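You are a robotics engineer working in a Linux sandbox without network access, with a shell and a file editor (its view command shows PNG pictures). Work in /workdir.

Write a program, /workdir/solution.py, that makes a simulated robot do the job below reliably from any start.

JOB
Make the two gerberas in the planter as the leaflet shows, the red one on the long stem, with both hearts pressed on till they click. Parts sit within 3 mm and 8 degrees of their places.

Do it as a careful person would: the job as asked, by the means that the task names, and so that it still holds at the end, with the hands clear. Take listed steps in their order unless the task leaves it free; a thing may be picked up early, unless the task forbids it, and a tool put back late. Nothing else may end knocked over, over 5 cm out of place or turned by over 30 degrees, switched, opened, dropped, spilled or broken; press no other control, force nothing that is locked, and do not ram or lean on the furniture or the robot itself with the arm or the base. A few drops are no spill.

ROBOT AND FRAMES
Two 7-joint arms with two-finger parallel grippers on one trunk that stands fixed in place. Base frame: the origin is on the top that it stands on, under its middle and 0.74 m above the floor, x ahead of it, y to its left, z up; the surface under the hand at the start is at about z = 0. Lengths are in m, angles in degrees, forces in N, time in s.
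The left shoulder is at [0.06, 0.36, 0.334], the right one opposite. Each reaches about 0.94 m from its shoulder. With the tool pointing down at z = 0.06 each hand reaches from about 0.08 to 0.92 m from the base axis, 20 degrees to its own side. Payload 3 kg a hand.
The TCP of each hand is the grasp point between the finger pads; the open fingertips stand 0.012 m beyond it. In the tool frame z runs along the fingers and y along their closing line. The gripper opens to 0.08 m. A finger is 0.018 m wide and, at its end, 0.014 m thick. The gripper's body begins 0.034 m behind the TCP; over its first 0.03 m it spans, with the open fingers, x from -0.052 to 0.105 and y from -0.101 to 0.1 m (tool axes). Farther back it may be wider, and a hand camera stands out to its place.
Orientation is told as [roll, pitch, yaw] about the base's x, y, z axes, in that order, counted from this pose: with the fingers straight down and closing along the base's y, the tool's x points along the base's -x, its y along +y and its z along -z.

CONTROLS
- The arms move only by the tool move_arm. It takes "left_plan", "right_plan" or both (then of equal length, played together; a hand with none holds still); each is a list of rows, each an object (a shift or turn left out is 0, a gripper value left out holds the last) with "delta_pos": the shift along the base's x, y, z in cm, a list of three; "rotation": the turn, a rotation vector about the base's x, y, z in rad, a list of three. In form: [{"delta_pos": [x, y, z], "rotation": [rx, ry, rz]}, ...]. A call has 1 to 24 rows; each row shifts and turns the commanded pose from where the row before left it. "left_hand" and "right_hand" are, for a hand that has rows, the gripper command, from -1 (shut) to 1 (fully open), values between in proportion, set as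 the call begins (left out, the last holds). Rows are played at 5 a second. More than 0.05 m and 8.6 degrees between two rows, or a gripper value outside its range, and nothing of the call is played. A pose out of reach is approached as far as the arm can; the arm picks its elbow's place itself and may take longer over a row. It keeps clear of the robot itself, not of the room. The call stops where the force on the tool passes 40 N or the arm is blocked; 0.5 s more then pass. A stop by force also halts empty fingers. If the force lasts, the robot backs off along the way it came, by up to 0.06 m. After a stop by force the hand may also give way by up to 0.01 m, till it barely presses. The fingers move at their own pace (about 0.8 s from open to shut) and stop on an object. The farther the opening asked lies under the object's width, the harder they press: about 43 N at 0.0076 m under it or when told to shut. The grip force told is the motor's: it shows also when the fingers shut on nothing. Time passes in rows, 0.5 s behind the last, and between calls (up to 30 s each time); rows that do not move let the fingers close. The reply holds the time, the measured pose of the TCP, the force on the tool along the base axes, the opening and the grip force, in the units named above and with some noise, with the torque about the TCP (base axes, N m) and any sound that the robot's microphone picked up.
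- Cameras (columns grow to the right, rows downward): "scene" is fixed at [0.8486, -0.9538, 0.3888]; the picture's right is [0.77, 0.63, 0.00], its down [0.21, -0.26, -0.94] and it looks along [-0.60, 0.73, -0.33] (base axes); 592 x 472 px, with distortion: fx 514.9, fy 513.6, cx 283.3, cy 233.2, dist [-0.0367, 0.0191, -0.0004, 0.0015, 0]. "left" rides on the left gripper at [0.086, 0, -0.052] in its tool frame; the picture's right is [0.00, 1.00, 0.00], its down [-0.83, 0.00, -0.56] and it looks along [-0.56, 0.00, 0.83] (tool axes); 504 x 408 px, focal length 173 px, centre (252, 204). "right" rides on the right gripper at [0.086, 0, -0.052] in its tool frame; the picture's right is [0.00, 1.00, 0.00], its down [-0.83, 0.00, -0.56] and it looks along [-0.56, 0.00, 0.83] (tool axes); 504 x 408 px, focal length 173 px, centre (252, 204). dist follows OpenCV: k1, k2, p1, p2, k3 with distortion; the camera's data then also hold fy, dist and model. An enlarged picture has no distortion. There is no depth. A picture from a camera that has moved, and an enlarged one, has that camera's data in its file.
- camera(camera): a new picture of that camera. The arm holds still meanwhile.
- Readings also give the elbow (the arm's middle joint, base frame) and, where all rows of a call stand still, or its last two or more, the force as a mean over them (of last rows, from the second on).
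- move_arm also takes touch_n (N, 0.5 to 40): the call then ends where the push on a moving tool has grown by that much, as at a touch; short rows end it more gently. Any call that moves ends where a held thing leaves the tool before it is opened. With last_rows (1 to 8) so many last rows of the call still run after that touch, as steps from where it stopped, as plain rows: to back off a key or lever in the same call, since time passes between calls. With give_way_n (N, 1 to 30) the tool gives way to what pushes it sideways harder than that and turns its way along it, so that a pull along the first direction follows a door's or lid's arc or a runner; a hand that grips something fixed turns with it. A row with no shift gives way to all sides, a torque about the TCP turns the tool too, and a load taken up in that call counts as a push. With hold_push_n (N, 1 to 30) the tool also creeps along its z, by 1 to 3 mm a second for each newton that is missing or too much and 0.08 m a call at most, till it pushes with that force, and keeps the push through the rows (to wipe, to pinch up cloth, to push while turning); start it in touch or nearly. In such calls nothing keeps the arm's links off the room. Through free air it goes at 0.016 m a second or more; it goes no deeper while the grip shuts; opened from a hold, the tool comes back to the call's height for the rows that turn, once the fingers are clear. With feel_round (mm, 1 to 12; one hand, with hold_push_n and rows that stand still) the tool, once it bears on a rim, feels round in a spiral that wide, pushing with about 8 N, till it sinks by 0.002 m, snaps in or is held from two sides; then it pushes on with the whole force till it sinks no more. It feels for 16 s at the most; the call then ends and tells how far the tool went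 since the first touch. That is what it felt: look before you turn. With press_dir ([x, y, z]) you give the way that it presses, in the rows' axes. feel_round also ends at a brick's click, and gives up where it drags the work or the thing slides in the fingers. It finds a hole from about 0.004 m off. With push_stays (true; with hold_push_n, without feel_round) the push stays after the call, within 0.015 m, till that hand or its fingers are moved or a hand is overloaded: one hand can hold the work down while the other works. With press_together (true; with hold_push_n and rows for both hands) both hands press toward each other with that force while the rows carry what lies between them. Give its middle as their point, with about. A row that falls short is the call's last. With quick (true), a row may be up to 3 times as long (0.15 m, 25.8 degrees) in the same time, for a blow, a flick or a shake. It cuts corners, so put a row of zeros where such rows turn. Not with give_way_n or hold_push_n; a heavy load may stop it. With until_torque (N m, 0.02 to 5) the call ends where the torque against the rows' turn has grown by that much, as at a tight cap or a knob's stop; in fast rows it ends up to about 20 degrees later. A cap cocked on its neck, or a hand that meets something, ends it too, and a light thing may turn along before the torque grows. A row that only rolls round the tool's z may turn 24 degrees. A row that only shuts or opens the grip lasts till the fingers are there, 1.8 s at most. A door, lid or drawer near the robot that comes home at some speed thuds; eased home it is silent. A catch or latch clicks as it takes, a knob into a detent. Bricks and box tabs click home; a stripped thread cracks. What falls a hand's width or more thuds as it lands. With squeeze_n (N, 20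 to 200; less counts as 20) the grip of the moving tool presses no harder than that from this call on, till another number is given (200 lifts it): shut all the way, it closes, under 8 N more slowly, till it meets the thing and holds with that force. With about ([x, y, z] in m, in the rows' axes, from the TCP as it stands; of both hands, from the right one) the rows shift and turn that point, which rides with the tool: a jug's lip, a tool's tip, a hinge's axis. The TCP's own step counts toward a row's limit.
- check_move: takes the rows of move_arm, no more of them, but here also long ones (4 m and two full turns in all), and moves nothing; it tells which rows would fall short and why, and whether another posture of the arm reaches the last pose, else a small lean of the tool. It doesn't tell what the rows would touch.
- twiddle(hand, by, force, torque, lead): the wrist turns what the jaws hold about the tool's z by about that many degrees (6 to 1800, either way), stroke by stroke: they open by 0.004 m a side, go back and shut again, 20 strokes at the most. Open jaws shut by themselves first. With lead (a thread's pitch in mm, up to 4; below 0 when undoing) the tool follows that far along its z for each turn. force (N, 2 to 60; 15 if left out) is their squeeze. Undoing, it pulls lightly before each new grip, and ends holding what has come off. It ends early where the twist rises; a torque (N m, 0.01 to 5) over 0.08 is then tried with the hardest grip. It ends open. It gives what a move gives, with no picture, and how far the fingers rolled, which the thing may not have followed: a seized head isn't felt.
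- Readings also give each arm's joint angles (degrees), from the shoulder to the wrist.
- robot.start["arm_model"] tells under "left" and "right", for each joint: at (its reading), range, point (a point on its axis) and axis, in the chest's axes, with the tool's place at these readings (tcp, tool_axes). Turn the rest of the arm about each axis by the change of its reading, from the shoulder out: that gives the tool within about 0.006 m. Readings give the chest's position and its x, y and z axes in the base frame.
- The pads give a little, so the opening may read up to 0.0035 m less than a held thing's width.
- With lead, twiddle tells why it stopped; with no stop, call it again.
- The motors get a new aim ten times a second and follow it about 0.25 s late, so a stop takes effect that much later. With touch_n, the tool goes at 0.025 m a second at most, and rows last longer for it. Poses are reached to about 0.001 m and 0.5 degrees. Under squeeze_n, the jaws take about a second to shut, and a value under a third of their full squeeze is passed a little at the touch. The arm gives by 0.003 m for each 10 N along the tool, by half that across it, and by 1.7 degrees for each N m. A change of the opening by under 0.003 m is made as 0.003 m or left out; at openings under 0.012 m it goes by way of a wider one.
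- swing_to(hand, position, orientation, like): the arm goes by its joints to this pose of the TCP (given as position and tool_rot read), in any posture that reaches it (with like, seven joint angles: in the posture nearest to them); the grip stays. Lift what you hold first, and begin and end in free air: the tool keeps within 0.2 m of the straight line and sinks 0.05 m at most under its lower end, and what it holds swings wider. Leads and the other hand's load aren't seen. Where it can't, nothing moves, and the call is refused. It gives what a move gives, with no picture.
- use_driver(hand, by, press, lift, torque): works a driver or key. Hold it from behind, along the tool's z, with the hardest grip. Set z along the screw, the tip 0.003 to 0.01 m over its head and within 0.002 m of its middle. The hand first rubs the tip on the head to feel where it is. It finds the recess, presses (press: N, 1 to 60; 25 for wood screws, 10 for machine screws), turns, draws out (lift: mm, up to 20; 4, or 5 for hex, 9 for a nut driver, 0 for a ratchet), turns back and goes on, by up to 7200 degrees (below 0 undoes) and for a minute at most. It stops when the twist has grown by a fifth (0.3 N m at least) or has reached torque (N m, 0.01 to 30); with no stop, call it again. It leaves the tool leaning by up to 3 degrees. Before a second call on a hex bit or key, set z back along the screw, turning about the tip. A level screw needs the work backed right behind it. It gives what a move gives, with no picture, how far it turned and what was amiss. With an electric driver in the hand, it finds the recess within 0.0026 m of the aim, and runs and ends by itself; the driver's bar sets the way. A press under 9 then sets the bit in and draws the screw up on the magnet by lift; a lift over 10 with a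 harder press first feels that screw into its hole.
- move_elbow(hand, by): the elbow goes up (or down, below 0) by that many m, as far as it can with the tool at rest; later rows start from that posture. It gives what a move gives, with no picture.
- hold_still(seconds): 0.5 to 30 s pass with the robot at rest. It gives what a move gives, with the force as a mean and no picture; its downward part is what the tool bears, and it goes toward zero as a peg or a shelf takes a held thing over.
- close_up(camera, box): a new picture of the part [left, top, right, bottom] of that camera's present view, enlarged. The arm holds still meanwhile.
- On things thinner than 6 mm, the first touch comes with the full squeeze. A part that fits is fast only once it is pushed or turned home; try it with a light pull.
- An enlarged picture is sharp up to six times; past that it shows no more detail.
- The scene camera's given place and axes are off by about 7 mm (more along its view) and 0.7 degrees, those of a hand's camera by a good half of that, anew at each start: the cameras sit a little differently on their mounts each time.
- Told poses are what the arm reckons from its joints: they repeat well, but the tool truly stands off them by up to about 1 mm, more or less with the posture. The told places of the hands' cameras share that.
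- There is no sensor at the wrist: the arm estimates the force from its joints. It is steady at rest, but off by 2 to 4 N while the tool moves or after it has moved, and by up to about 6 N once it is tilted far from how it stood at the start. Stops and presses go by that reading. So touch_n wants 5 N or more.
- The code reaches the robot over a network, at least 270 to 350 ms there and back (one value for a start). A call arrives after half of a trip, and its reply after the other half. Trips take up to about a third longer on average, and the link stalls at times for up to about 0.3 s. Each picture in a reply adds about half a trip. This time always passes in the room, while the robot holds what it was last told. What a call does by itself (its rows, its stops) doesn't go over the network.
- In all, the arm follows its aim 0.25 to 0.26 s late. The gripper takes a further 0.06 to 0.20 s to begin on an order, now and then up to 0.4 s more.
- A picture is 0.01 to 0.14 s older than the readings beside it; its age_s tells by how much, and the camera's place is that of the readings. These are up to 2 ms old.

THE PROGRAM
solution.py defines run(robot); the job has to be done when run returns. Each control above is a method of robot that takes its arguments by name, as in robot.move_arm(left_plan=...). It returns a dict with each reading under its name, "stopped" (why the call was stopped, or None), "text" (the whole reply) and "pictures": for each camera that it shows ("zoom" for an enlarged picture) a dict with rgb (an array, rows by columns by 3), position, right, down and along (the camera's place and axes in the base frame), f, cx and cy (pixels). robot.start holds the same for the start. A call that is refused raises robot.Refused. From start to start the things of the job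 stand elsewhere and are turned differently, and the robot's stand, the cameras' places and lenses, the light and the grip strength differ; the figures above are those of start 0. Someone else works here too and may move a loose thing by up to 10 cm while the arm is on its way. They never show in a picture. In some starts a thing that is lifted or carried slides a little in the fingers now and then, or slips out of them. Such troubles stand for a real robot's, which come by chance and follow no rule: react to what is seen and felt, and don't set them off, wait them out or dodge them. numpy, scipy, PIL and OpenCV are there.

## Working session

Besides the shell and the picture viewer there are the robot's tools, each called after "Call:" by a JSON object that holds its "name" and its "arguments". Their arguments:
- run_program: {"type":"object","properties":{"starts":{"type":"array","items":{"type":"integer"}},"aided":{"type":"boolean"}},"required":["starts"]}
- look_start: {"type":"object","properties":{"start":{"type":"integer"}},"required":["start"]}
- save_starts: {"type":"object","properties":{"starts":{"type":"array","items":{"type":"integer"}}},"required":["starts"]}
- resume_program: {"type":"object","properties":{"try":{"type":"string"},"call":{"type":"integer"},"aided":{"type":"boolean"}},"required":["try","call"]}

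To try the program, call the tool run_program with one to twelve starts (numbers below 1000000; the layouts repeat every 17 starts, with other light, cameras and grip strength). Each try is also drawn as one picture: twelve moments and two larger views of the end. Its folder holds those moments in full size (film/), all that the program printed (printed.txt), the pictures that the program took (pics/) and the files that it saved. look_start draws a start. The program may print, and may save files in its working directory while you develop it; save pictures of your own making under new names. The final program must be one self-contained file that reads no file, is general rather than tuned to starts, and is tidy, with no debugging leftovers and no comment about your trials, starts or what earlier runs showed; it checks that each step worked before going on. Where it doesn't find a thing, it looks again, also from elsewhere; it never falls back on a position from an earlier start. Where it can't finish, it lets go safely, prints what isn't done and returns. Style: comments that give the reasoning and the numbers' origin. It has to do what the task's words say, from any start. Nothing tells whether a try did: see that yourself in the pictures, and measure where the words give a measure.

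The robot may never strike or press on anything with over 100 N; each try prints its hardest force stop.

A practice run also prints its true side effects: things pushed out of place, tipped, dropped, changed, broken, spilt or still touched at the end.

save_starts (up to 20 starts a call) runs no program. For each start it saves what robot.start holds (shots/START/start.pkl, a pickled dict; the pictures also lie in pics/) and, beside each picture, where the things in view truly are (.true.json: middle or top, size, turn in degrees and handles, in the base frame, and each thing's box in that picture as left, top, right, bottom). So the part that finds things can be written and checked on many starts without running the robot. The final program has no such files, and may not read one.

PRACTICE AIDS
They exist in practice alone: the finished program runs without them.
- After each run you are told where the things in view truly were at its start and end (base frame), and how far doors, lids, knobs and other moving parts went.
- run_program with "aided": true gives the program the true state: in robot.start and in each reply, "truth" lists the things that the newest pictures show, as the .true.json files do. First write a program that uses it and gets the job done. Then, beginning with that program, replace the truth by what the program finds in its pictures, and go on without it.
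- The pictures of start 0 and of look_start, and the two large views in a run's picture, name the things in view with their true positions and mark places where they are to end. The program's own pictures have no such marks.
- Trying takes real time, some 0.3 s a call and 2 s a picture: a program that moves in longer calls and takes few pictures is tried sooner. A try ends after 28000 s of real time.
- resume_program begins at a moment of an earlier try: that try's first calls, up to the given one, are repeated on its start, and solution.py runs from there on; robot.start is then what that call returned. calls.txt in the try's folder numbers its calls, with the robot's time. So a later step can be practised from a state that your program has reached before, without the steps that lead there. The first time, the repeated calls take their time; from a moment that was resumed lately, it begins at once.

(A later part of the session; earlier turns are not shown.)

```bash
cd /workdir; cat src/b_plan.py src/c_fit.py
```

```text
# ---------------------------------------------------------------- the things

# Sizes as the kit measures in enlarged pictures; width is what the fingers close on.
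Kind = namedtuple("Kind", "name colour radius height width")
SHORT_STEM = Kind("short stem", "green", 0.0085, 0.131, 0.006)
LONG_STEM = Kind("long stem", "green", 0.0085, 0.166, 0.006)
SEPAL = Kind("sepal ring", "green", 0.0265, 0.011, 0.019)
LARGE_YELLOW = Kind("large yellow ring", "yellow", 0.0455, 0.011, 0.019)
LARGE_RED = Kind("large red ring", "red", 0.0455, 0.011, 0.019)
SMALL_YELLOW = Kind("small yellow ring", "yellow", 0.0325, 0.011, 0.019)
SMALL_RED = Kind("small red ring", "red", 0.0325, 0.011, 0.019)
HEART = Kind("heart", "brown", 0.0142, 0.014, 0.028)
STEMS = (SHORT_STEM, LONG_STEM)
COLOURS = ("yellow", "red")
# The leaflet's steps, each for the yellow and then the red flower: the hand then meets less in its way.
STEPS = (STEMS, (SEPAL, SEPAL), (LARGE_YELLOW, LARGE_RED), (SMALL_YELLOW, SMALL_RED), (HEART, HEART))

JAWS = 0.08
UPSIDE_DOWN = 2.2       # rad; in a grip beyond this angle, no pitch of the tool sets a part on its foot

PLANTER = np.array([0.214, 0.074, 0.052])
BLOCK = np.array([0.17, 0.06, 0.03])
SOCKET_DEPTH = 0.032
PETALS = 0.004          # how thick a ring is beside its hub
PIN = 0.041             # a stem's thin end above its collar, which takes the rings and the heart
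LEAFLET_WIDTH, LEAFLET_HEIGHT, LEAFLET_DEPTH = 0.42, 0.265, 0.19
LEAFLET_LEAN = np.radians(30)
STORE_FRONT, STORE_HEIGHT = 0.09, 0.11      # the strip along the wall, behind the leaflet's line, where tape and pens are kept


class Part:
    """A part of the kit: the middle of its top, and the way that its top faces."""

    def __init__(self, kind, point, axis=UP):
        self.kind, self.point, self.axis = kind, np.array(point, float), np.array(axis, float)
        self.width = kind.width     # between the fingers
        self.sure = True            # false after a fall or a move, until it has been looked at from close by

    def foot(self):
        return self.point - self.axis * self.kind.height

    def middle(self):
        return self.point - self.axis * self.kind.height / 2

    def stands(self):
        """Whether it is as the kit lays it out: upright, with its foot at the table."""
        return self.axis[2] > 0.999 and self.foot()[2] < 0.001

    def distance(self, points):
        if self.kind in STEMS:
            return to_rod(points, self.foot(), self.point, 0.007)
        return np.minimum(to_drum(points, self.foot(), self.kind.width / 2, self.kind.height, self.axis),
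                          to_drum(points, self.foot(), self.kind.radius, PETALS, self.axis))

    def balls(self):
        if self.kind in STEMS:
            return [(*p, 0.009) for p in np.linspace(self.foot() + 0.008 * self.axis, self.point, 9)]
        rim = np.array([heading(a)[:2] for a in np.arange(10) * np.pi / 5]) @ across(self.axis)
        return [(*p, 0.009) for p in self.foot() + 0.005 * self.axis + rim * (self.kind.radius - 0.008)]


def upright_pitch(held):
    """The tool's pitch at which a held part stands upright."""
    return np.arctan2(held.axis[0], -held.axis[2])


def as_gripped(kind, pitch, shift=0.0, lowest=None):
    """Where a standing part is to lie in the tool's axes, for a tool at this pitch.

    With a shift along the closing line, the hand keeps off something and one finger sweeps the part in."""
    axis = np.array([np.sin(pitch), 0, -np.cos(pitch)])
    if kind in STEMS:
        return Part(kind, 0.018 * axis, axis)       # the pads then lie wholly on the pin and leave the collar in view
    # The fingers' lowest corner stays just over the table or the petals. A leaning finger
    # is shifted, so that its 18 mm wide end crosses the part's axis nearer to that corner.
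    lowest = lowest or (0.0025 if kind is HEART else PETALS + 0.0008)
    inset = 0.009 - 0.0045 * min(abs(pitch) / 0.45, 1)
    crossing = np.array([np.sign(pitch) * (inset - 0.009), shift, 0.012])
    return Part(kind, crossing + axis * (kind.height - lowest - inset * abs(np.sin(pitch))), axis)


def by_the_rim(kind, pitch):
    """The same for a part that is upside down or on its side, and is taken across its whole width.
    The pitch is again that at which it would stand upright."""
    axis, lean = np.array([np.sin(pitch), 0, -np.cos(pitch)]), pitch - np.pi * np.sign(pitch)
    if abs(pitch) > UPSIDE_DOWN:
        held = Part(kind, as_gripped(kind, lean, lowest=0.0022).foot(), axis)
    else:
        behind = kind.height / 2 if kind in STEMS + (HEART,) else kind.height - PETALS / 2
        held = Part(kind, np.array([0, 0, 0.0075]) + behind * axis, axis)
    held.width = 0.008 if kind in STEMS else min(2 * kind.radius, JAWS)
    if held.width == JAWS:
        # A large ring is wider than the jaws. It is wedged between their edges, with its middle 16 mm beyond these.
        held.point += 0.024 * np.cross(axis, CLOSING) * np.sign((lean or 1) if abs(pitch) > UPSIDE_DOWN else pitch)
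    return held


class Room:
    """What stands on the table, as far as it is known."""

    def __init__(self):
        self.leaflet = None     # middle of its lower edge, the way to the wall, half its width
        self.planter = None     # middle of its top, yaw
        self.block = None
        self.parts = []
        self.floor = 0.0        # the height to keep above

    def to_leaflet(self, points):
        """Distance to the leaflet, its prop and the strip along the wall."""
        middle, back, half = self.leaflet
        p = points - middle
        face = p[..., 2] * np.sin(LEAFLET_LEAN) - p @ back * np.cos(LEAFLET_LEAN)
        sheet = np.maximum.reduce([face, p[..., 2] - LEAFLET_HEIGHT, abs(p @ np.cross(UP, back)) - half]) - 0.004
        return np.minimum(sheet, np.maximum(STORE_FRONT - p @ back, p[..., 2] - STORE_HEIGHT))

    def to_wall(self, points):
        """Distance to the wall behind the leaflet, which may stand 7 degrees askew to it."""
        middle, back, _ = self.leaflet
        p = points - middle
        return LEAFLET_DEPTH - p @ back - 0.12 * abs(p @ np.cross(UP, back))

    def distance(self, points, skip=()):
        found = [to_mast(points), self.to_leaflet(points)]
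        for box, size in ((self.planter, PLANTER), (self.block, BLOCK)):
            if box is not None and not any(box is other for other in skip):
                found.append(to_box(points, level(box[0]) + UP * size[2] / 2, turn(2, box[1]), size / 2))
        found += [part.distance(points) for part in self.parts if not any(part is other for other in skip)]
        return np.minimum.reduce(found)


# ---------------------------------------------------------------- planning

AMPLE = 0.03            # a gap that covers swing_to's landing up to 5 degrees off the posture asked
SCANT = 0.002           # the least gap at a place that has been measured from close by
PLAY = 0.08             # joints keep this far (4.5 degrees) off their stops, lest the arm swing its elbow to help them
YAWS = np.radians(np.arange(0, 360, 5))

# axes: the ways that the tool may be turned. places and aside give, for such axes, the TCP places that
# must be and one that had better be clear. scene: what gaps() has to know.
Route = namedtuple("Route", "axes places aside scene")
Posture = namedtuple("Posture", "worth gap q axes")


def between_balls(points, radii, others, other_radii):
    """For each ball, the gap to the nearest of some other balls (leading dimensions broadcast)."""
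    square = dot(points, points)[..., None] + dot(others, others)[..., None, :]
    square = square - 2 * points @ np.swapaxes(others, -1, -2)
    return (np.sqrt(np.maximum(square, 0)) - other_radii).min(-1) - radii


def gaps(room, hand, q, load=(), skip=(), opening=None, other_q=None, low=False):
    """The least gap between an arm in postures q and everything else.

    Without other_q, only that of the other arm counts which can't be turned away.
    With low, the fingers and their load may come down to the table."""
    arm, other = hand.arm, hand.other.arm
    balls, radii, link = arm.balls(q, hand.opening if opening is None else opening, load)
    b, r, k = balls[..., link >= 2, :], radii[link >= 2], link[link >= 2]
    # The wall can't be nearer than the shoulders' own room for turning.
    slack = max(0.2 - min(room.to_wall(arm.shoulder), room.to_wall(other.shoulder)), 0)
    gap = np.minimum.reduce([room.distance(b, skip), room.to_wall(b) + slack,
                             to_plinth(b, arm.shoulder), to_plinth(b, other.shoulder)]) - r
    # The table's height is certain, and so is the hand's at the end of a route.
    height = b[..., 2] - room.floor - r
    gap = np.minimum(gap, np.where(low & (k >= 5), 3 * height - 2 * SCANT + (k >= 7), height))
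    # The guard is no solid thing, so a third of the gap will do there; it leaves the load alone.
    guard = np.minimum(to_guard(b, arm.shoulder), to_guard(b, other.shoulder)) - r
    gap = np.minimum(gap, np.where((k >= 5) & (k <= 7), 3 * guard, 1))
    # Between the arms the guard wants some 13 mm.
    if other_q is None:
        gap = np.minimum(gap, to_rod(b, other.shoulder - 0.2 * UP, other.shoulder, 0.085) - r)
    else:
        gap = np.minimum(gap, between_balls(b, r, *other.balls(other_q, 0.08)[:2]) - 0.013)
    own = between_balls(b[..., k >= 5, :], r[k >= 5], balls[..., link <= 1, :], radii[link <= 1])
    # The arm may shift its elbow a little as it sees fit, so the links round it need 1 cm more.
    return np.minimum((gap - 0.01 * (k <= 3)).min(-1), own.min(-1))


def postures(room, hand, route):
    """Postures for following a route, the best first."""
    steep = (route.axes[:, 2, 2] < -0.5).all()
    swivels = np.radians([0, -15, 15, -30, 30, -50, 50] if steep else np.arange(-180, 180, 20))
    axes, swivel = np.repeat(route.axes, len(swivels), 0), np.tile(swivels, len(route.axes))
    places = np.array([np.broadcast_to(place, (len(axes), 3)) for place in route.places(axes)])
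    q, free = hand.arm.solve(places[0], axes, swivel)
    ok = free > PLAY
    if not ok.any():
        return []
    q, axes, swivel, free = [q[ok]], axes[ok], swivel[ok], free[ok]
    for shift in np.diff(places[:, ok], axis=0):
        moved, play = hand.arm.track(q[-1], shift)
        q, free = q + [moved], np.minimum(free, play)
    q = np.array(q)
    gap = np.where(free > PLAY, np.minimum(gaps(room, hand, q, low=True, **route.scene).min(0), 0.06), -1)
    # Where this step has gone wrong before, and within some 25 degrees of that, the gap is trusted less.
    for place, turned in hand.shunned:
        alike = np.exp(-(np.linalg.norm(axes - turned, axis=(1, 2)) / 0.6) ** 2)
        gap *= 0.25 ** (alike * (np.linalg.norm(places[-1, ok] - place, axis=1) < 0.03))
    # With its elbow high, the arm has the most room.
    sag = abs(swivel) + 0.7 * abs(q[-1, :, 4]) if steep else 4 * (0.65 - hand.arm.frames(q[-1])[3][0][:, 2])
    worth = (np.minimum(gap, AMPLE) + 0.1 * gap + 0.03 * np.minimum(free, 0.3)
             - 0.008 * sag - 0.0005 * abs(q[0, :, 6] - hand.q[6]))
    if route.aside:
        extra, free = hand.arm.track(q[0], route.aside(axes) - places[0, ok])
        worth += 0.4 * np.clip(gaps(room, hand, extra, low=True, **route.scene), 0, 0.02) * (free > PLAY)
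    return [Posture(worth[i], gap[i], q[:, i], axes[i]) for i in np.argsort(-worth) if gap[i] > SCANT]


def high_stations(arm, rolls):
    """Postures with the tool pointing down from above the flowers, all round the shoulder."""
    stations = []
    for angle in np.radians(np.arange(-150, 151, 25)):
        ring = level(arm.shoulder) + np.array([r * heading(angle) + z * UP for r in (0.36, 0.52) for z in (0.3, 0.45)])
        solved, free = arm.solve(ring, tool_axes(angle), np.zeros(1))
        stations += [np.append(q[:6], q7) for q in solved[free > PLAY] for q7 in rolls]
    return np.array(stations)


def joint_path(room, hand, goal, **scene):
    """Postures that lead to the goal by straight moves of the joints, or None.

    The direct move is tried first; else the shortest way over stations: above both ends, high above
    the table, and with some joints moved sooner than others. Only the legs that the search asks for are checked."""
    arm, start = hand.arm, hand.q
    scene = dict(scene, other_q=hand.other.q)
    stations = [start, goal]
    for q in (start, goal):
        tcp, axes = arm.frames(q)[6]
        ups = np.array([way * height for way in (UP, -axes[:, 2]) for height in (0.06, 0.13, 0.24)])
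        for solved, free in (arm.solve(tcp + ups[:, None], axes, np.array([-0.5, 0, 0.5])), arm.track(q + np.zeros((6, 1)), ups)):
            stations += list(solved[free > PLAY])
    uneven = start + (goal - start) * np.random.default_rng(0).random((60, 7))
    stations = np.vstack([stations, high_stations(arm, (start[6], goal[6])), uneven])
    own_gap = gaps(room, hand, stations, **scene)
    for margin in (AMPLE, 0.018, 0.008):
        keep = np.flatnonzero((own_gap > margin) | (np.arange(len(stations)) < 2))
        nodes, need = stations[keep], np.minimum(own_gap[keep] - 0.003, margin)
        cost = np.linalg.norm((nodes[:, None] - nodes) * [1, 1, 0.7, 0.7, 0.4, 0.4, 0.2], axis=-1) + 0.3
        checked = set()
        for _ in range(300):
            length, before = dijkstra(cost, indices=1, return_predecessors=True)
            if not np.isfinite(length[0]):
                break
            way = [0]
            while way[-1] != 1:
                way.append(before[way[-1]])
            for i, j in zip(way, way[1:]):
                if (i, j) not in checked:
                    line = np.linspace(nodes[i], nodes[j], int(abs(nodes[i] - nodes[j]).max() / 0.04) + 2)
                    # A tight end excuses a tight gap only near itself.
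                    travel = np.linspace(0, cost[i, j] - 0.3, len(line))
                    least = np.minimum(np.minimum(need[i] + 0.04 * travel, need[j] + 0.04 * travel[::-1]), margin)
                    if (gaps(room, hand, line, **scene) < least).any():
                        cost[i, j] = cost[j, i] = 0         # 0 means no leg
                        break
                    checked.add((i, j))
            else:
                return nodes[way[1:]]
    return None


def arms_apart(hand, q, theirs):
    """For each ball of an arm in postures q, its gap to the other arm in any of its postures."""
    others, other_radii, link = hand.other.arm.balls(theirs)
    others, other_radii = others[:, link >= 2].reshape(-1, 3), np.tile(other_radii[link >= 2], len(theirs))
    return between_balls(*hand.arm.balls(q, 0.08)[:2], others, other_radii)


def in_its_sweep(hand, q):
    """Whether an arm in postures q is within 4 cm of where the other shoulder (0.13 m wide of its axis) turns."""
    balls, radii, _ = hand.arm.balls(q, 0.08)
    shoulder = hand.other.arm.shoulder
    return (to_rod(balls, shoulder - 0.05 * UP, shoulder + 0.1 * UP, 0.13) - radii).min(-1) < 0.04


def held_high(q1, q7=0.0):
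    """The arm raised over its shoulder, with the tool pointing down from 0.76 m: above all the work."""
    return np.array([q1, -0.15, 0, 1.0, 0, np.pi - 0.85, q7])


def rest_postures(room, hand, keep_clear):
    """Postures in which an idle arm waits, best first, with their gaps to the other arm's postures.
    What matters most is that the wide shoulder turns its narrow side to the work."""
    q = np.array([held_high(q1) for q1 in np.radians(np.arange(-130, 131, 10))])
    free = gaps(room, hand, q, other_q=hand.other.q, opening=0.08)
    each = arms_apart(hand, q, keep_clear)
    # The shoulder (the first 8 balls) can't get far away; the rest of the arm should.
    worth = (np.minimum(each.min(1), 0.05) + 0.2 * np.minimum(each[:, 8:].min(1), 0.15) + 0.3 * np.minimum(free, 0.05)
             - 0.004 * abs(q[:, 0] - hand.q[0]))
    return [(q[i], each[i].min()) for i in np.argsort(-worth) if free[i] > 0.01]


# ---------------------------------------------------------------- measuring by outlines

class View:
    """A picture with its camera: the eye's place, and right, down and along as columns."""

    def __init__(self, picture, eye, axes):
        self.rgb = np.asarray(picture["rgb"])
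        self.eye, self.axes = eye, axes
        # The camera's data count from the picture's corner; here a pixel's middle is a whole number.
        self.f, self.middle = picture["f"], np.array([picture["cx"], picture["cy"]], float) - 0.5
        self.size = np.array(self.rgb.shape[1::-1])
        self.edge_maps = {}

    def pixels(self, points):
        local = (points - self.eye) @ self.axes
        return local[..., :2] / np.maximum(local[..., 2:], 1e-3) * self.f + self.middle

    def rays(self, pixels):
        flat = (np.asarray(pixels, float) - self.middle) / self.f
        return unit(np.concatenate([flat, np.ones_like(flat[..., :1])], -1) @ self.axes.T)

    def at_height(self, pixels, z):
        rays = self.rays(pixels)
        return self.eye + rays * ((z - self.eye[2]) / np.minimum(rays[..., 2:], -1e-3))

    def scale(self, point):
        """Pixels to the metre at a point, or amid several."""
        return self.f / max(np.mean((point - self.eye) @ self.axes[:, 2]), 0.02)

    def edges(self, blur):
        """Edge direction as cosine and sine of twice its angle, weighted by how the edge stands out
        from its surroundings. Light, shade and which side is the brighter then don't matter."""
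        blur = round(max(blur, 1.0) * 2) / 2
        if blur not in self.edge_maps:
            image = cv2.GaussianBlur(np.log(self.rgb.astype(np.float32) + 20), (0, 0), blur)
            dx, dy = (cv2.Sobel(image, cv2.CV_32F, i, 1 - i) * (blur / 8) for i in (1, 0))
            xx, yy, xy = (dx * dx).sum(2), (dy * dy).sum(2), (dx * dy).sum(2)
            # Steps of under about 3 % are grain.
            usual = 0.5 * (xx + yy) + cv2.GaussianBlur(xx + yy, (0, 0), 2.5 * blur) + 0.012 ** 2
            self.edge_maps[blur] = np.dstack([xx - yy, 2 * xy]) / usual[..., None]
        return self.edge_maps[blur]


class Outline:
    """Edges of a round thing, with heights counted from a point on its axis.

    arcs: (radius, height, from, to, weight), in degrees from the side that faces the camera;
    sides: (radius, height, radius, height, weight), the two flanks between two circles;
    rough: how far the true edges stray from these; leaning: whether the thing may stand askew."""

    def __init__(self, arcs, sides=(), rough=0.00015, leaning=False):
        self.arcs, self.sides, self.rough, self.leaning = list(arcs), list(sides), rough, leaning

    def drawn(self, view, point, axis):
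        """Pixels along the edges, and their weighted normals in the form that View.edges has. Poses may be arrays."""
        toward = view.eye - point
        toward = toward - axis * dot(toward, axis)[..., None]
        frame = np.stack([unit(toward), np.cross(axis, unit(toward)), axis + 0 * toward], -2)
        points, tangents, weights = [], [], []
        for radius, height, first, last, weight in self.arcs:
            a = np.radians(np.arange(first + 5, last, 10))
            points.append(np.c_[radius * np.cos(a), radius * np.sin(a), height + 0 * a])
            tangents.append(np.c_[-np.sin(a), np.cos(a), 0 * a])
            weights.append(np.full(len(a), weight / len(a)))
        for r0, h0, r1, h1, weight in self.sides:
            # Flanks show only where the camera stands to the side of the thing.
            cos = min(max(r0, r1) / max(np.linalg.norm(toward, axis=-1).mean(), 1e-6), 1.0)
            for sin in (-np.sqrt(1 - cos * cos), np.sqrt(1 - cos * cos)):
                a, b = np.array([r0 * cos, r0 * sin, h0]), np.array([r1 * cos, r1 * sin, h1])
                points.append(np.linspace(a, b, 10))
                tangents.append(np.tile(unit(b - a), (10, 1)))
                weights.append(np.full(10, weight / 20 * (cos < 0.7)))
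        points, weights = point[..., None, :] + np.concatenate(points) @ frame, np.concatenate(weights)
        pixels = view.pixels(points)
        tx, ty = np.moveaxis(unit(view.pixels(points + 1e-4 * np.concatenate(tangents) @ frame) - pixels), -1, 0)
        return pixels, np.stack([ty * ty - tx * tx, -2 * tx * ty], -1) * (weights / weights.sum())[:, None]

    def match(self, view, point, axis, slack=0.0):
        """How well the picture bears the outline out there: about 0 for not at all, 1 for wholly."""
        pixels, normals = self.drawn(view, point, axis)
        edges, where = view.edges(max(self.rough, slack) * view.scale(point)), np.moveaxis(pixels, -1, 0)[::-1]
        return sum(dot(map_coordinates(edges[..., k], where, order=1), normals[..., k]) for k in (0, 1))

    def search(self, view, point, axis, reach):
        """The best match within reach across the line of sight: the ray to it, and how good it is."""
        pixels, normals = self.drawn(view, point, axis)
        scale = view.scale(point)
        n = int(min(reach * scale, 200)) + 2
        edges = np.pad(view.edges(max(self.rough, 0.0003) * scale), ((n, n), (n, n), (0, 0)))
        score = np.zeros((2 * n + 1, 2 * n + 1), np.float32)
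        for (u, v), normal in zip(np.round(pixels).astype(int), normals.astype(np.float32)):
            if 0 <= u < view.size[0] and 0 <= v < view.size[1]:
                score += edges[v:v + 2 * n + 1, u:u + 2 * n + 1] @ normal
        v, u = np.unravel_index(np.argmax(score), score.shape)
        return view.rays(view.pixels(point) + [u - n, v - n]), float(score[v, u])

    def polish(self, views, point, axis, shifts, leans=()):
        """The best match in all views near a pose, free along the given shifts and about the given
        axes of lean. Their lengths are the first steps, in m and rad."""
        shifts, leans = np.reshape(shifts, (-1, 3)), np.reshape(leans, (-1, 3))

        def pose(x):
            return point + x[:len(shifts)] @ shifts, unit(axis + np.cross(x[len(shifts):] @ leans, axis))

        def misfit(x):
            lean = x[len(shifts):]
            return 0.001 * lean @ lean - np.mean([self.match(view, *pose(x)) for view in views])

        n = len(shifts) + len(leans)
        best = minimize(misfit, np.zeros(n), method="Nelder-Mead",
                        options=dict(initial_simplex=np.vstack([np.zeros(n), np.eye(n)]), xatol=0.03, fatol=1e-3))
        return (*pose(best.x), -best.fun)

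    def sight(self, view, point, axis, reach):
        """The ray to the thing's reference point, to a fraction of a pixel, and the match."""
        ray, _ = self.search(view, point, axis, reach)
        point = view.eye + ray * ((point - view.eye) @ axis / (ray @ axis))
        point, _, match = self.polish([view], point, axis, 0.0002 * across(axis), 0.005 * across(axis) if self.leaning else ())
        return unit(point - view.eye), match


def meeting_point(eyes, rays, height, doubt):
    """The point nearest to some rays (each good to 0.2 mm), at a height known within the doubt."""
    rows = [np.eye(3) - np.outer(ray, ray) for ray in rays]
    a = np.vstack(rows + [UP * 0.0002 / doubt])
    b = np.concatenate([row @ eye for row, eye in zip(rows, eyes)] + [[height * 0.0002 / doubt]])
    point = np.linalg.lstsq(a, b, rcond=None)[0]
    return point, max(np.linalg.norm(row @ (point - eye)) for row, eye in zip(rows, eyes))


# Outlines, with radii and heights as fitted to enlarged pictures. Hub: 19 mm wide, a 6.4 mm hole and
# 0.5 mm chamfers. Heart: a fluted drum under a prickly dome. Socket: a brass funnel.
HUB_OUTLINE = Outline([(0.0095, -0.0005, -110, 110, 0.7), (0.009, 0, 0, 360, 0.7), (0.0032, -0.0005, 0, 360, 1),
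                       (0.0037, 0, 110, 250, 0.2), (0.0095, -0.009, -70, 70, 0.2)])
HEART_OUTLINE = Outline([(0.014, -0.014, -90, 90, 1), (0.0133, -0.003, 100, 260, 0.6)],
                        [(0.014, -0.013, 0.014, -0.007, 0.3)], rough=0.0007)
SOCKET_OUTLINE = Outline([(0.0079, -0.0003, 0, 360, 1), (0.0058, 0, 0, 360, 0.5), (0.0043, -0.0018, 0, 360, 1)])


def pin_outline(rings=0):
    """A stem's tip and pin, with its collar or the topmost of so many rings."""
    bare = PIN - rings * SEPAL.height
    below = (0.009 if rings else 0.0085, -bare, -140, 140, 1)
    return Outline([(0.0018, 0, 0, 360, 0.6), (0.003, -0.0018, 110, 250, 0.4), below],
                   [(0.003, 0.001 - bare, 0.003, -0.0018, 0.4 + 15 * bare)], leaning=True)


def stem_outline(kind):
    """A whole stem from its tip, with the shaft and the chamfered foot."""
    pin, foot = pin_outline(), -kind.height
    return Outline(pin.arcs + [(0.004, foot + 0.0017, -90, 90, 0.7), (0.0032, foot, -60, 60, 0.3)],
                   pin.sides + [(0.004, foot + 0.002, 0.004, foot + 0.03, 1), (0.004, foot + 0.03, 0.004, -0.06, 0.7)])


def outline_of(kind):
    return pin_outline() if kind in STEMS else HEART_OUTLINE if kind is HEART else HUB_OUTLINE
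```

```bash
cd /workdir; cat src/d_hand.py
```

```text
# ---------------------------------------------------------------- one arm, hand and camera

CAMERA = np.array([0.086, 0, -0.052])                       # in the tool's axes, as drawn
CAMERA_AXES = np.array([[0, 1, 0], [-0.8267, 0, -0.5626], [-0.5626, 0, 0.8267]]).T


class Trouble(Exception):
    """A step did not work out; what was begun has to be taken up anew."""


class Refusal(Trouble):
    """The robot would not do as it was told, and nothing has moved."""


class Lost(Trouble):
    """A thing is not where it was last seen."""


class Slipped(Lost):
    """A part has dropped out of the fingers."""


class Hand:
    """Commands to one arm. The readings are shared with the other hand."""

    def __init__(self, robot, name, readings):
        self.robot, self.name, self.readings = robot, name, readings
        self.arm = Arm(name, robot.start)
        self.lens = robot.start["pictures"][name]
        self.other = None
        self.mount = np.zeros(6)        # how the camera sits off its drawn place: shift and turn, in its axes
        self.calibrated = False
        self.held = None                # the part in the fingers, in the tool's axes
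        self.bias = 0                   # what to add to where its outline seems to be
        self.askew = False              # whether it has shown not to sit there as it should
        self.strain = np.zeros(3)       # how far the arm's aim lies beyond the tool, which bears on something
        self.sounds = ""
        self.bound_for = None           # the tool's place and axes at the end of the route that it follows
        self.shunned = []               # such ends at which the present step has gone wrong

    @property
    def tcp(self):
        return np.array(self.readings[self.name + "_position"])

    @property
    def axes(self):
        return Rotation.from_euler("xyz", self.readings[self.name + "_tool_rot"], degrees=True).as_matrix() @ TOOL_DOWN

    @property
    def q(self):
        return np.radians(self.readings[self.name + "_joint angles"]) * self.arm.sign

    @property
    def opening(self):
        return self.readings[self.name + "_width"]

    @property
    def force(self):
        return np.array(self.readings[self.name + "_wrist_force"])

    def load(self):
        return self.held.balls() if self.held else ()

    def carried(self, part=None):
        """The held part, or another that is given in the tool's axes, in the base frame."""
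        part = part or self.held
        return Part(part.kind, self.tcp + self.axes @ part.point, self.axes @ part.axis)

    def call(self, control, **arguments):
        try:
            reply = getattr(self.robot, control)(**arguments)
        except self.robot.Refused as refusal:
            raise Refusal(f"{control} was refused: {refusal}") from None
        self.readings.update((key, reply[key]) for key in reply.keys() & self.readings.keys())
        self.sounds += str(reply.get("heard", ""))
        if self.held and ("left the tool" in str(reply.get("stopped")) or self.opening < 0.4 * self.held.width):
            kind, self.held, self.strain = self.held.kind, None, np.zeros(3)
            raise Slipped(f"the {kind.name} has slipped out of the fingers")
        return reply

    def rows(self, shift, spin=np.zeros(3), step=0.03):
        n = int(np.clip(np.ceil(max(np.linalg.norm(shift) / step, np.linalg.norm(spin) / 0.1)), 1, 24))
        return {self.name + "_plan": [{"delta_pos": (100 * shift / n).tolist(), "rotation": (spin / n).tolist()}] * n}

    def push(self, shift, force):
        """Move slowly against something, until the push has grown by the force. Tells whether the tool bears on it."""
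        aim = self.tcp + self.strain + shift
        stopped = self.call("move_arm", touch_n=force, **self.rows(shift, step=0.002))["stopped"]
        self.strain = np.zeros(3) if stopped else aim - self.tcp
        return bool(stopped) or self.strain[2] < -0.0012

    def go(self, tcp, axes=None, wary=False):
        """Move straight through free air; a wary move ends at a touch."""
        for _ in range(2):
            spin = np.zeros(3) if axes is None else Rotation.from_matrix(axes @ self.axes.T).as_rotvec()
            rows, self.strain = self.rows(tcp - self.tcp - self.strain, spin), np.zeros(3)
            stopped = self.call("move_arm", **rows, **(dict(touch_n=10) if wary else {}))["stopped"]
            if stopped:
                break
            if np.linalg.norm(tcp - self.tcp) < 0.003:
                return
        raise Trouble(f"the {self.name} hand did not get there: {stopped or 'out of reach'}")

    def rise(self, height):
        self.go(self.tcp + height * UP)

    def settle(self, place, spot=np.zeros(3)):
        """Bring a spot that rides with the tool within 0.7 mm of a place; the joints don't move by much less."""
        for _ in range(4):
            miss = place - self.tcp - self.axes @ spot
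            if np.linalg.norm(miss) < 0.0007:
                return
            self.go(self.tcp + miss)

    def can_go(self, *places):
        """Whether the robot's own guard against meeting itself lets the hand go straight from place to place."""
        rows = [row for shift in np.diff([self.tcp, *places], axis=0) for row in self.rows(shift)[self.name + "_plan"]]
        return not any("fall short" in key for key in self.call("check_move", **{self.name + "_plan": rows[:24]}))

    def swing(self, goal):
        """Move the joints straight to a posture, in legs short enough for swing_to's own limits."""
        self.strain = np.zeros(3)
        legs = int(np.ceil((abs(goal - self.q) / [0.8, 0.7, 0.9, 0.9, 1.2, 1.0, 2.2]).max()))
        for q in np.linspace(self.q, goal, legs + 1)[1:]:
            tcp, axes = self.arm.frames(q)[6]
            try:
                reply = self.call(
                    "swing_to", hand=self.name, position=tcp.tolist(), like=np.degrees(q * self.arm.sign).tolist(),
                    orientation=Rotation.from_matrix(axes @ TOOL_DOWN).as_euler("xyz", degrees=True).tolist())
            except Refusal:
                reply = self.trace(q)
            if reply["stopped"] or np.linalg.norm(tcp - self.tcp) > 0.01:
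                raise Trouble(f"the {self.name} arm's swing was stopped: {reply['stopped']}")

    def trace(self, goal):
        """The same way in rows, which may pass nearer to the other arm than swing_to does."""
        tcp, axes = self.arm.frames(np.linspace(self.q, goal, 25))[6]
        spins = Rotation.from_matrix(axes[1:] @ np.swapaxes(axes[:-1], 1, 2)).as_rotvec()
        plan = {self.name + "_plan": [{"delta_pos": (100 * shift).tolist(), "rotation": spin.tolist()}
                                      for shift, spin in zip(np.diff(tcp, axis=0), spins)]}
        if any("fall short" in key for key in self.call("check_move", **plan)):
            raise Trouble(f"the {self.name} arm would meet the robot itself")
        return self.call("move_arm", **plan)

    def grip(self, opening):
        self.call("move_arm", **{self.name + "_plan": [{}], self.name + "_hand": opening / 0.04 - 1})

    def holds(self, width):
        """The pads give, so the opening reads up to 3.5 mm under the width."""
        return -0.0036 < self.opening - width < 0.003

    def let_go(self, opening):
        self.held = None
        self.grip(opening)

    def clicked(self):
        return "snap" in self.sounds or "click" in self.sounds

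    def shun(self):
        if self.bound_for:
            self.shunned.append(self.bound_for)
        self.bound_for = None

    def seated(self, eye, axes):
        """The camera's true place and axes, from those that it has as drawn."""
        return eye + axes @ self.mount[:3], axes @ Rotation.from_rotvec(self.mount[3:]).as_matrix()

    def seen_through(self, picture):
        """A picture that this camera has just taken."""
        axes = np.column_stack([picture["right"], picture["down"], picture["along"]])
        return View(picture, *self.seated(self.tcp + axes @ (CAMERA @ CAMERA_AXES), axes))

    def look(self):
        return self.seen_through(self.call("camera", camera=self.name)["pictures"][self.name])

    def look_closely(self, places):
        """The whole picture at four times the size, with the detail filled in where these places are."""
        whole = self.look()
        width, height = whole.size
        rgb = cv2.resize(whole.rgb, None, fx=4, fy=4, interpolation=cv2.INTER_CUBIC)
        tiles, counts = np.unique(np.floor(whole.pixels(places) / whole.size * 4).astype(int), axis=0, return_counts=True)
        for (i, j), count in zip(tiles, counts):
            if 0 <= i < 4 and 0 <= j < 4 and count > 0.01 * len(places):
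                box = (np.array([i, j, i + 1, j + 1]) * np.tile(whole.size, 2) / 4).tolist()
                tile = self.call("close_up", camera=self.name, box=box)["pictures"]["zoom"]["rgb"]
                area = rgb[j * height:(j + 1) * height, i * width:(i + 1) * width]
                # Each picture has its own exposure.
                gain = np.median(area, (0, 1)) / np.maximum(np.median(tile, (0, 1)), 1)
                area[:] = np.clip(cv2.resize(np.asarray(tile), (width, height)) * gain, 0, 255)
        cx, cy = 4 * (whole.middle + 0.5)
        return View(dict(rgb=rgb, f=4 * whole.f, cx=cx, cy=cy), whole.eye, whole.axes)

    def look_at(self, points, margin):
        """An enlarged picture that holds these points with a margin round them."""
        right, down, along = (self.axes @ CAMERA_AXES).T
        whole = self.seen_through(dict(self.lens, right=right, down=down, along=along))
        points = np.reshape(points, (-1, 3))
        pixels, margin = whole.pixels(points), margin * max(map(whole.scale, points))
        # Six times is the most that shows more detail.
        half = whole.size * np.clip(((np.ptp(pixels, axis=0) / 2 + margin) / whole.size).max(), 1 / 12, 1 / 2)
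        middle = np.clip((pixels.min(0) + pixels.max(0)) / 2, half, whole.size - half)
        box = np.r_[middle - half, middle + half].tolist()
        return self.seen_through(self.call("close_up", camera=self.name, box=box)["pictures"]["zoom"])

    def sighted(self, expected, flat):
        """A part between the fingers as the camera shows it, both in the tool's axes.
        One view can't tell depth, so the part is taken to have moved only square to the direction flat."""
        part = self.carried(expected)
        view = (self.look_at([part.point, part.point - 0.06 * part.axis], 0.015) if part.kind in STEMS
                else self.look_at(part.point, part.kind.width + 0.003))
        ray, match = outline_of(part.kind).sight(view, part.point, part.axis, 0.008)
        if match < 0.3:
            self.askew = True
            raise Trouble(f"the {part.kind.name} is not between the fingers as it should be")
        flat = self.axes @ flat
        point = view.eye + ray * ((part.point - view.eye) @ flat / (ray @ flat))
        return Part(part.kind, (point - self.tcp) @ self.axes, expected.axis)

    def remeasure(self):
        """Find how the held part sits now. Its weight may have drawn it down along its axis,
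        and a stem that has met something may have swung about the closing line, which the pads hold least."""
        held, part = self.held, self.carried()
        if held.kind not in STEMS:
            seen = self.sighted(Part(held.kind, held.point - self.bias, held.axis), np.cross(CLOSING, held.axis))
            held.point += held.axis * ((seen.point + self.bias - held.point) @ held.axis)
            return
        outline, whole = stem_outline(held.kind), self.look_at([part.point, part.foot() - 0.03 * part.axis], 0.015)
        length = held.point @ held.axis
        pivot, lengths = held.point - length * held.axis, length + np.arange(-0.03, 0.005, 0.0005)[:, None]
        options = []
        for swing in np.radians(np.arange(-16, 16.1, 0.5) if self.askew else [0]):
            axis = turn(1, swing) @ held.axis
            tips = self.tcp + (pivot + lengths * axis) @ self.axes.T
            scores = outline.match(whole, tips, self.axes @ axis) - 0.3 * abs(swing)
            options.append((scores.max(), Part(held.kind, tips[scores.argmax()], self.axes @ axis)))
        part = max(options, key=lambda option: option[0])[1]
        views = [self.look_at([part.point, part.point - 0.06 * part.axis], 0.015), self.look_at(part.foot(), 0.03)]
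        # The camera can't tell a shift towards itself from a lean, so the stem is taken to stay between the pads.
        shifts = 0.0003 * np.array([part.axis, self.axes[:, 1]])
        point, axis, _ = outline.polish(views, part.point, part.axis, shifts, 0.003 * across(part.axis))
        self.held = Part(held.kind, (point - self.tcp) @ self.axes, axis @ self.axes)
```

```bash
cd /workdir; cat src/e_find.py
```

```text
# ---------------------------------------------------------------- finding things from high above

CELL = 0.002
GRID = np.moveaxis(np.mgrid[-0.2:0.95:CELL, -0.9:0.9:CELL, 0:1], 0, -1)[:, :, 0]      # all the table within reach
FELT = np.array([0.194, 0.054])             # the planter's green top, inside its frame
SOCKET_PITCH, HOLE_PITCH = 0.119, 0.1       # of the planter and of the block


def features(view):
    """Rays to a picture's SIFT features, and their descriptors."""
    grey = cv2.cvtColor(view.rgb, cv2.COLOR_RGB2GRAY)
    size = 1000 / view.size[0]
    grey = cv2.resize(grey, None, fx=size, fy=size, interpolation=cv2.INTER_AREA if size < 1 else cv2.INTER_CUBIC)
    spots, descriptors = cv2.SIFT_create(3000).detectAndCompute(grey, None)
    return view.rays((np.reshape([spot.pt for spot in spots], (-1, 2)) + 0.5) / size - 0.5), descriptors


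def stereo(one, two):
    """The places of features that two views share."""
    (a, ours), (b, theirs), base = features(one), features(two), two.eye - one.eye
    if min(len(a), len(b)) < 2:
        return np.zeros((0, 3))
    # Partners lie in one plane with both eyes, up to the cameras' errors of about 1.5 degrees.
    possible = (abs(unit(np.cross(a, base)) @ b.T) < 0.025).astype(np.uint8)
    pairs = [best[0] for best in cv2.BFMatcher().knnMatch(ours, theirs, 2, mask=possible)
             if len(best) == 2 and best[0].distance < 0.7 * best[1].distance]
    a, b = a[[pair.queryIdx for pair in pairs]], b[[pair.trainIdx for pair in pairs]]
    cos = dot(a, b)
    depth = (a @ base - cos * (b @ base)) / np.maximum(1 - cos * cos, 1e-6)
    return (one.eye + a * depth[:, None])[(depth > 0) & (cos < 0.996)]


def find_leaflet(pairs):
    """The leaflet, from pairs of views: most features lie on its print, in a plane of known lean."""
    points = np.vstack([stereo(*pair) for pair in pairs])
    points = points[(points[:, 2] > 0.015) & (points[:, 2] < LEAFLET_HEIGHT + 0.01) & (apart(points, 0) < 1.2)]
    if len(points) < 40:
        return None
    setback = points[:, 2] * np.tan(LEAFLET_LEAN)

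    def off(x):
        return points @ heading(x[0]) - setback - x[1]

    guess = max(((yaw, offset) for yaw in np.radians(np.arange(-120, 121, 3)) for offset in np.arange(0.1, 1, 0.008)),
                key=lambda x: (abs(off(x)) < 0.008).sum())
    yaw, offset = least_squares(off, guess, loss="cauchy", f_scale=0.004).x
    back = heading(yaw)
    along = points[abs(off((yaw, offset))) < 0.012] @ np.cross(UP, back)
    along = max((along[abs(along - middle) < LEAFLET_WIDTH / 2] for middle in along), key=len, default=along)
    if len(along) < 40:
        return None
    first, last = np.percentile(along, [1, 99])
    # Where the print hasn't all been seen, the rest of it may lie to either side.
    half = LEAFLET_WIDTH - 0.01 - (last - first) / 2
    return back * offset + np.cross(UP, back) * (first + last) / 2, back, half


def work_area(room, points):
    """Whether table places lie within the arms' reach and before the strip along the wall."""
    middle, back, _ = room.leaflet
    return ((points - middle) @ back < STORE_FRONT + 0.02) & (apart(points, 0) < 0.92)


class Chart:
    """A view with its colours counted from the table's own, which takes out the light's cast."""

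    def __init__(self, view, room):
        self.view = view
        self.free = work_area(room, GRID)
        # The leaflet has flowers and hearts printed on it.
        middle, back, half = room.leaflet
        slope = LEAFLET_HEIGHT * (UP + back * np.tan(LEAFLET_LEAN))
        self.cover(np.array([middle + up * slope + side * half * np.cross(UP, back) for up in (0.02, 1) for side in (-1, 1)]))
        table = self.sample(GRID[::5, ::5])[(self.free & (GRID[..., 0] > 0.1) & (apart(GRID, 0) < 0.6))[::5, ::5]]
        table = table[table.any(1)]
        self.white = np.median(np.log(table + 10.0), axis=0) if len(table) else np.full(3, np.log(200.0))

    def sample(self, points):
        pixels = self.view.pixels(points).astype(np.float32)
        return cv2.remap(self.view.rgb, pixels[..., 0], pixels[..., 1], cv2.INTER_LINEAR)

    def shows(self, colour, points):
        """Where a two-dimensional array of places has a colour. The limits lie midway between the
        things' logarithms of red over green, green over blue and brightness (given in brackets)."""
        r, g, b = np.moveaxis(np.log(self.sample(points) + 10.0) - self.white, -1, 0)
        warm, yellow, bright = r - g, g - b, np.maximum(r, g)
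        tests = {"red": [warm > 0.55],                                                          # (1.0, -0.1, 0)
                 "yellow": [yellow > 0.7, warm > -0.05, warm < 0.55, bright > -0.4],            # (0.2, 1.1, 0.1)
                 "green": [warm < -0.12, yellow > 0.03],                                        # (-0.3, 0.3, -0.5)
                 "brown": [warm > 0.05, warm < 0.55, yellow > 0, bright < -0.35],               # (0.2, 0.2, -0.7)
                 "wood": [warm > 0.1, warm < 0.4, yellow > 0.08, yellow < 0.4, bright > -0.6],  # (0.2, 0.2, -0.15)
                 "table": [abs(warm) < 0.1, abs(yellow) < 0.15, bright > -0.45]}
        return np.logical_and.reduce(tests[colour])

    def cover(self, corners):
        """Leave out what lies behind a convex thing with these corners."""
        flat = self.view.at_height(self.view.pixels(corners), 0.005)
        cells = np.clip((flat - GRID[0, 0])[:, 1::-1] / CELL, -9999, 9999).round().astype(np.int32)
        self.free = cv2.fillConvexPoly(self.free.astype(np.uint8), cv2.convexHull(cells), 0) > 0

    def cover_box(self, box, size):
        corners = np.array([(x, y, z) for x in (-0.5, 0.5) for y in (-0.5, 0.5) for z in (-1, 0)])
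        self.cover(box[0] + corners * (size + [0.008, 0.008, 0]) @ turn(2, box[1]).T)

    def cover_part(self, part):
        rim = np.array([heading(a) for a in np.arange(12) * np.pi / 6]) * (part.kind.radius + 0.004)
        self.cover(np.vstack([part.point + rim, part.foot() + rim]))

    def mask(self, colour, height):
        """Where the plane at a height shows a colour, but for what is covered."""
        points = GRID + height * UP
        eye = self.view.eye
        behind = ((eye + (points - eye) * (eye[2] - 0.005) / (eye[2] - height) - GRID[0, 0]) / CELL).astype(np.float32)
        free = cv2.remap(self.free.astype(np.uint8), behind[..., 1], behind[..., 0], cv2.INTER_NEAREST)
        return self.shows(colour, points) * free.astype(np.float32)

    def discs(self, kind, height):
        """(score, place) for the blobs of a kind's size and colour, with none of that colour round them."""
        radius = np.hypot(*np.mgrid[-30:31, -30:31]) * CELL - kind.radius
        score = contrast(self.mask(kind.colour, height), radius < -0.002, (radius > 0.003) & (radius < 0.012))
        # A sepal ring's leaves fill two thirds of their circle.
        score /= 0.65 if kind is SEPAL else 1
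        found = []
        while score.max() > 0.6:
            place = GRID.reshape(-1, 3)[score.argmax()]
            # Things on the floor beyond the table's edge have no table round them.
            round_it = place + (kind.radius + 0.015) * np.array([[heading(a) for a in np.arange(24) * np.pi / 12]])
            if height > 0.05 or self.shows("table", round_it).mean() > 0.4:
                found.append((score.max(), place))
            score[apart(GRID, place) < kind.radius + 0.01] = 0
        return found

    def oblong(self, colour, height, size, known):
        """Score, middle and yaw of the best rectangle of a colour.
        A half hidden one fits in many places, so the known place, if any, has a head start."""
        mask, best = self.mask(colour, height), (0, GRID[0, 0], known[1] if known else 0)
        offsets = np.moveaxis(np.mgrid[-56:57, -56:57], 0, -1) * CELL
        for step, count in ((10, 9), (1.5, 4)):
            for yaw in best[2] + np.radians(step) * np.arange(-count, count + 1):
                over = (abs(offsets @ turn(2, yaw)[:2, :2]) - size / 2).max(-1)
                score = contrast(mask, over < 0, (over > 0.002) & (over < 0.012))
                if known and abs(np.sin(yaw - known[1])) < 0.04:
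                    score += 0.08 * (apart(GRID, known[0]) < 0.004)
                best = max(best, (score.max(), GRID.reshape(-1, 3)[score.argmax()], yaw), key=lambda option: option[0])
        return best

    def stem(self, kind, feet):
        """For stems standing at these places: how green their length is, and how bare beyond their ends."""
        def green(heights):
            return self.shows("green", feet[:, None] + heights[:, None] * UP).mean(1)

        beyond = np.r_[np.linspace(0, 0.018, 6), kind.height + np.linspace(0.012, 0.035, 8)]
        return green(np.linspace(BLOCK[2] + 0.005, kind.height, 30)) - 0.5 * green(beyond)


def contrast(mask, inside, outside):
    return cv2.filter2D(mask, -1, inside / inside.sum() - outside / outside.sum(), borderType=cv2.BORDER_CONSTANT)


def find_box(charts, colour, height, size, known):
    """Middle and yaw of a box from the views that show it about as well as the best one, or None."""
    found = sorted((chart.oblong(colour, height, size, known) for chart in charts), key=lambda option: -option[0])
    score, middle, yaw = found[0]
    found = [option for option in found if option[0] > score - 0.1 and apart(option[1], middle) < 0.025]
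    if score < 0.5:
        return None
    return np.mean([option[1] for option in found], axis=0), np.angle(sum(np.exp(2j * option[2]) for option in found)) / 2


def find_stems(charts, block, kinds):
    """Stems of these kinds in the block's two holes, as far as they show."""
    near = np.mgrid[-0.014:0.0141:0.001, -0.014:0.0141:0.001, 0:1].reshape(3, -1).T
    found = {}
    for side in (-1, 1):
        feet = level(block[0]) + side * HOLE_PITCH / 2 * heading(block[1]) + near
        for kind in kinds:
            # Each view may be off by a few millimetres, so each finds its own best place.
            scores = [chart.stem(kind, feet) - 8 * apart(near, 0) for chart in charts]
            weights = np.array([max(score.max(), 0.01) ** 4 for score in scores])
            foot = np.average([feet[score.argmax()] for score in scores], axis=0, weights=weights)
            found[side, kind] = np.mean([score.max() for score in scores]), Part(kind, foot + kind.height * UP)
    options = [[found[key] for key in zip(sides, kinds)] for sides in ((-1, 1), (1, -1))]
    return [part for score, part in max(options, key=lambda option: sum(score for score, _ in option)) if score > 0.3]


def find_discs(charts, kind, count, foot=0.0):
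    """The best so many rings or hearts of a kind that lie at a height."""
    widest = foot + (0.007 if kind is HEART else 0.003)
    sightings = sorted((disc for chart in charts for disc in chart.discs(kind, widest)), key=lambda disc: -disc[0])
    parts = []
    while sightings and len(parts) < count:
        score, place = sightings[0]
        same = [p for s, p in sightings if s > score - 0.1 and apart(p, place) < 0.025]
        parts.append(Part(kind, np.mean(same, axis=0) + (foot + kind.height) * UP))
        sightings = [(s, p) for s, p in sightings if apart(p, place) > 0.025]
    return parts
```

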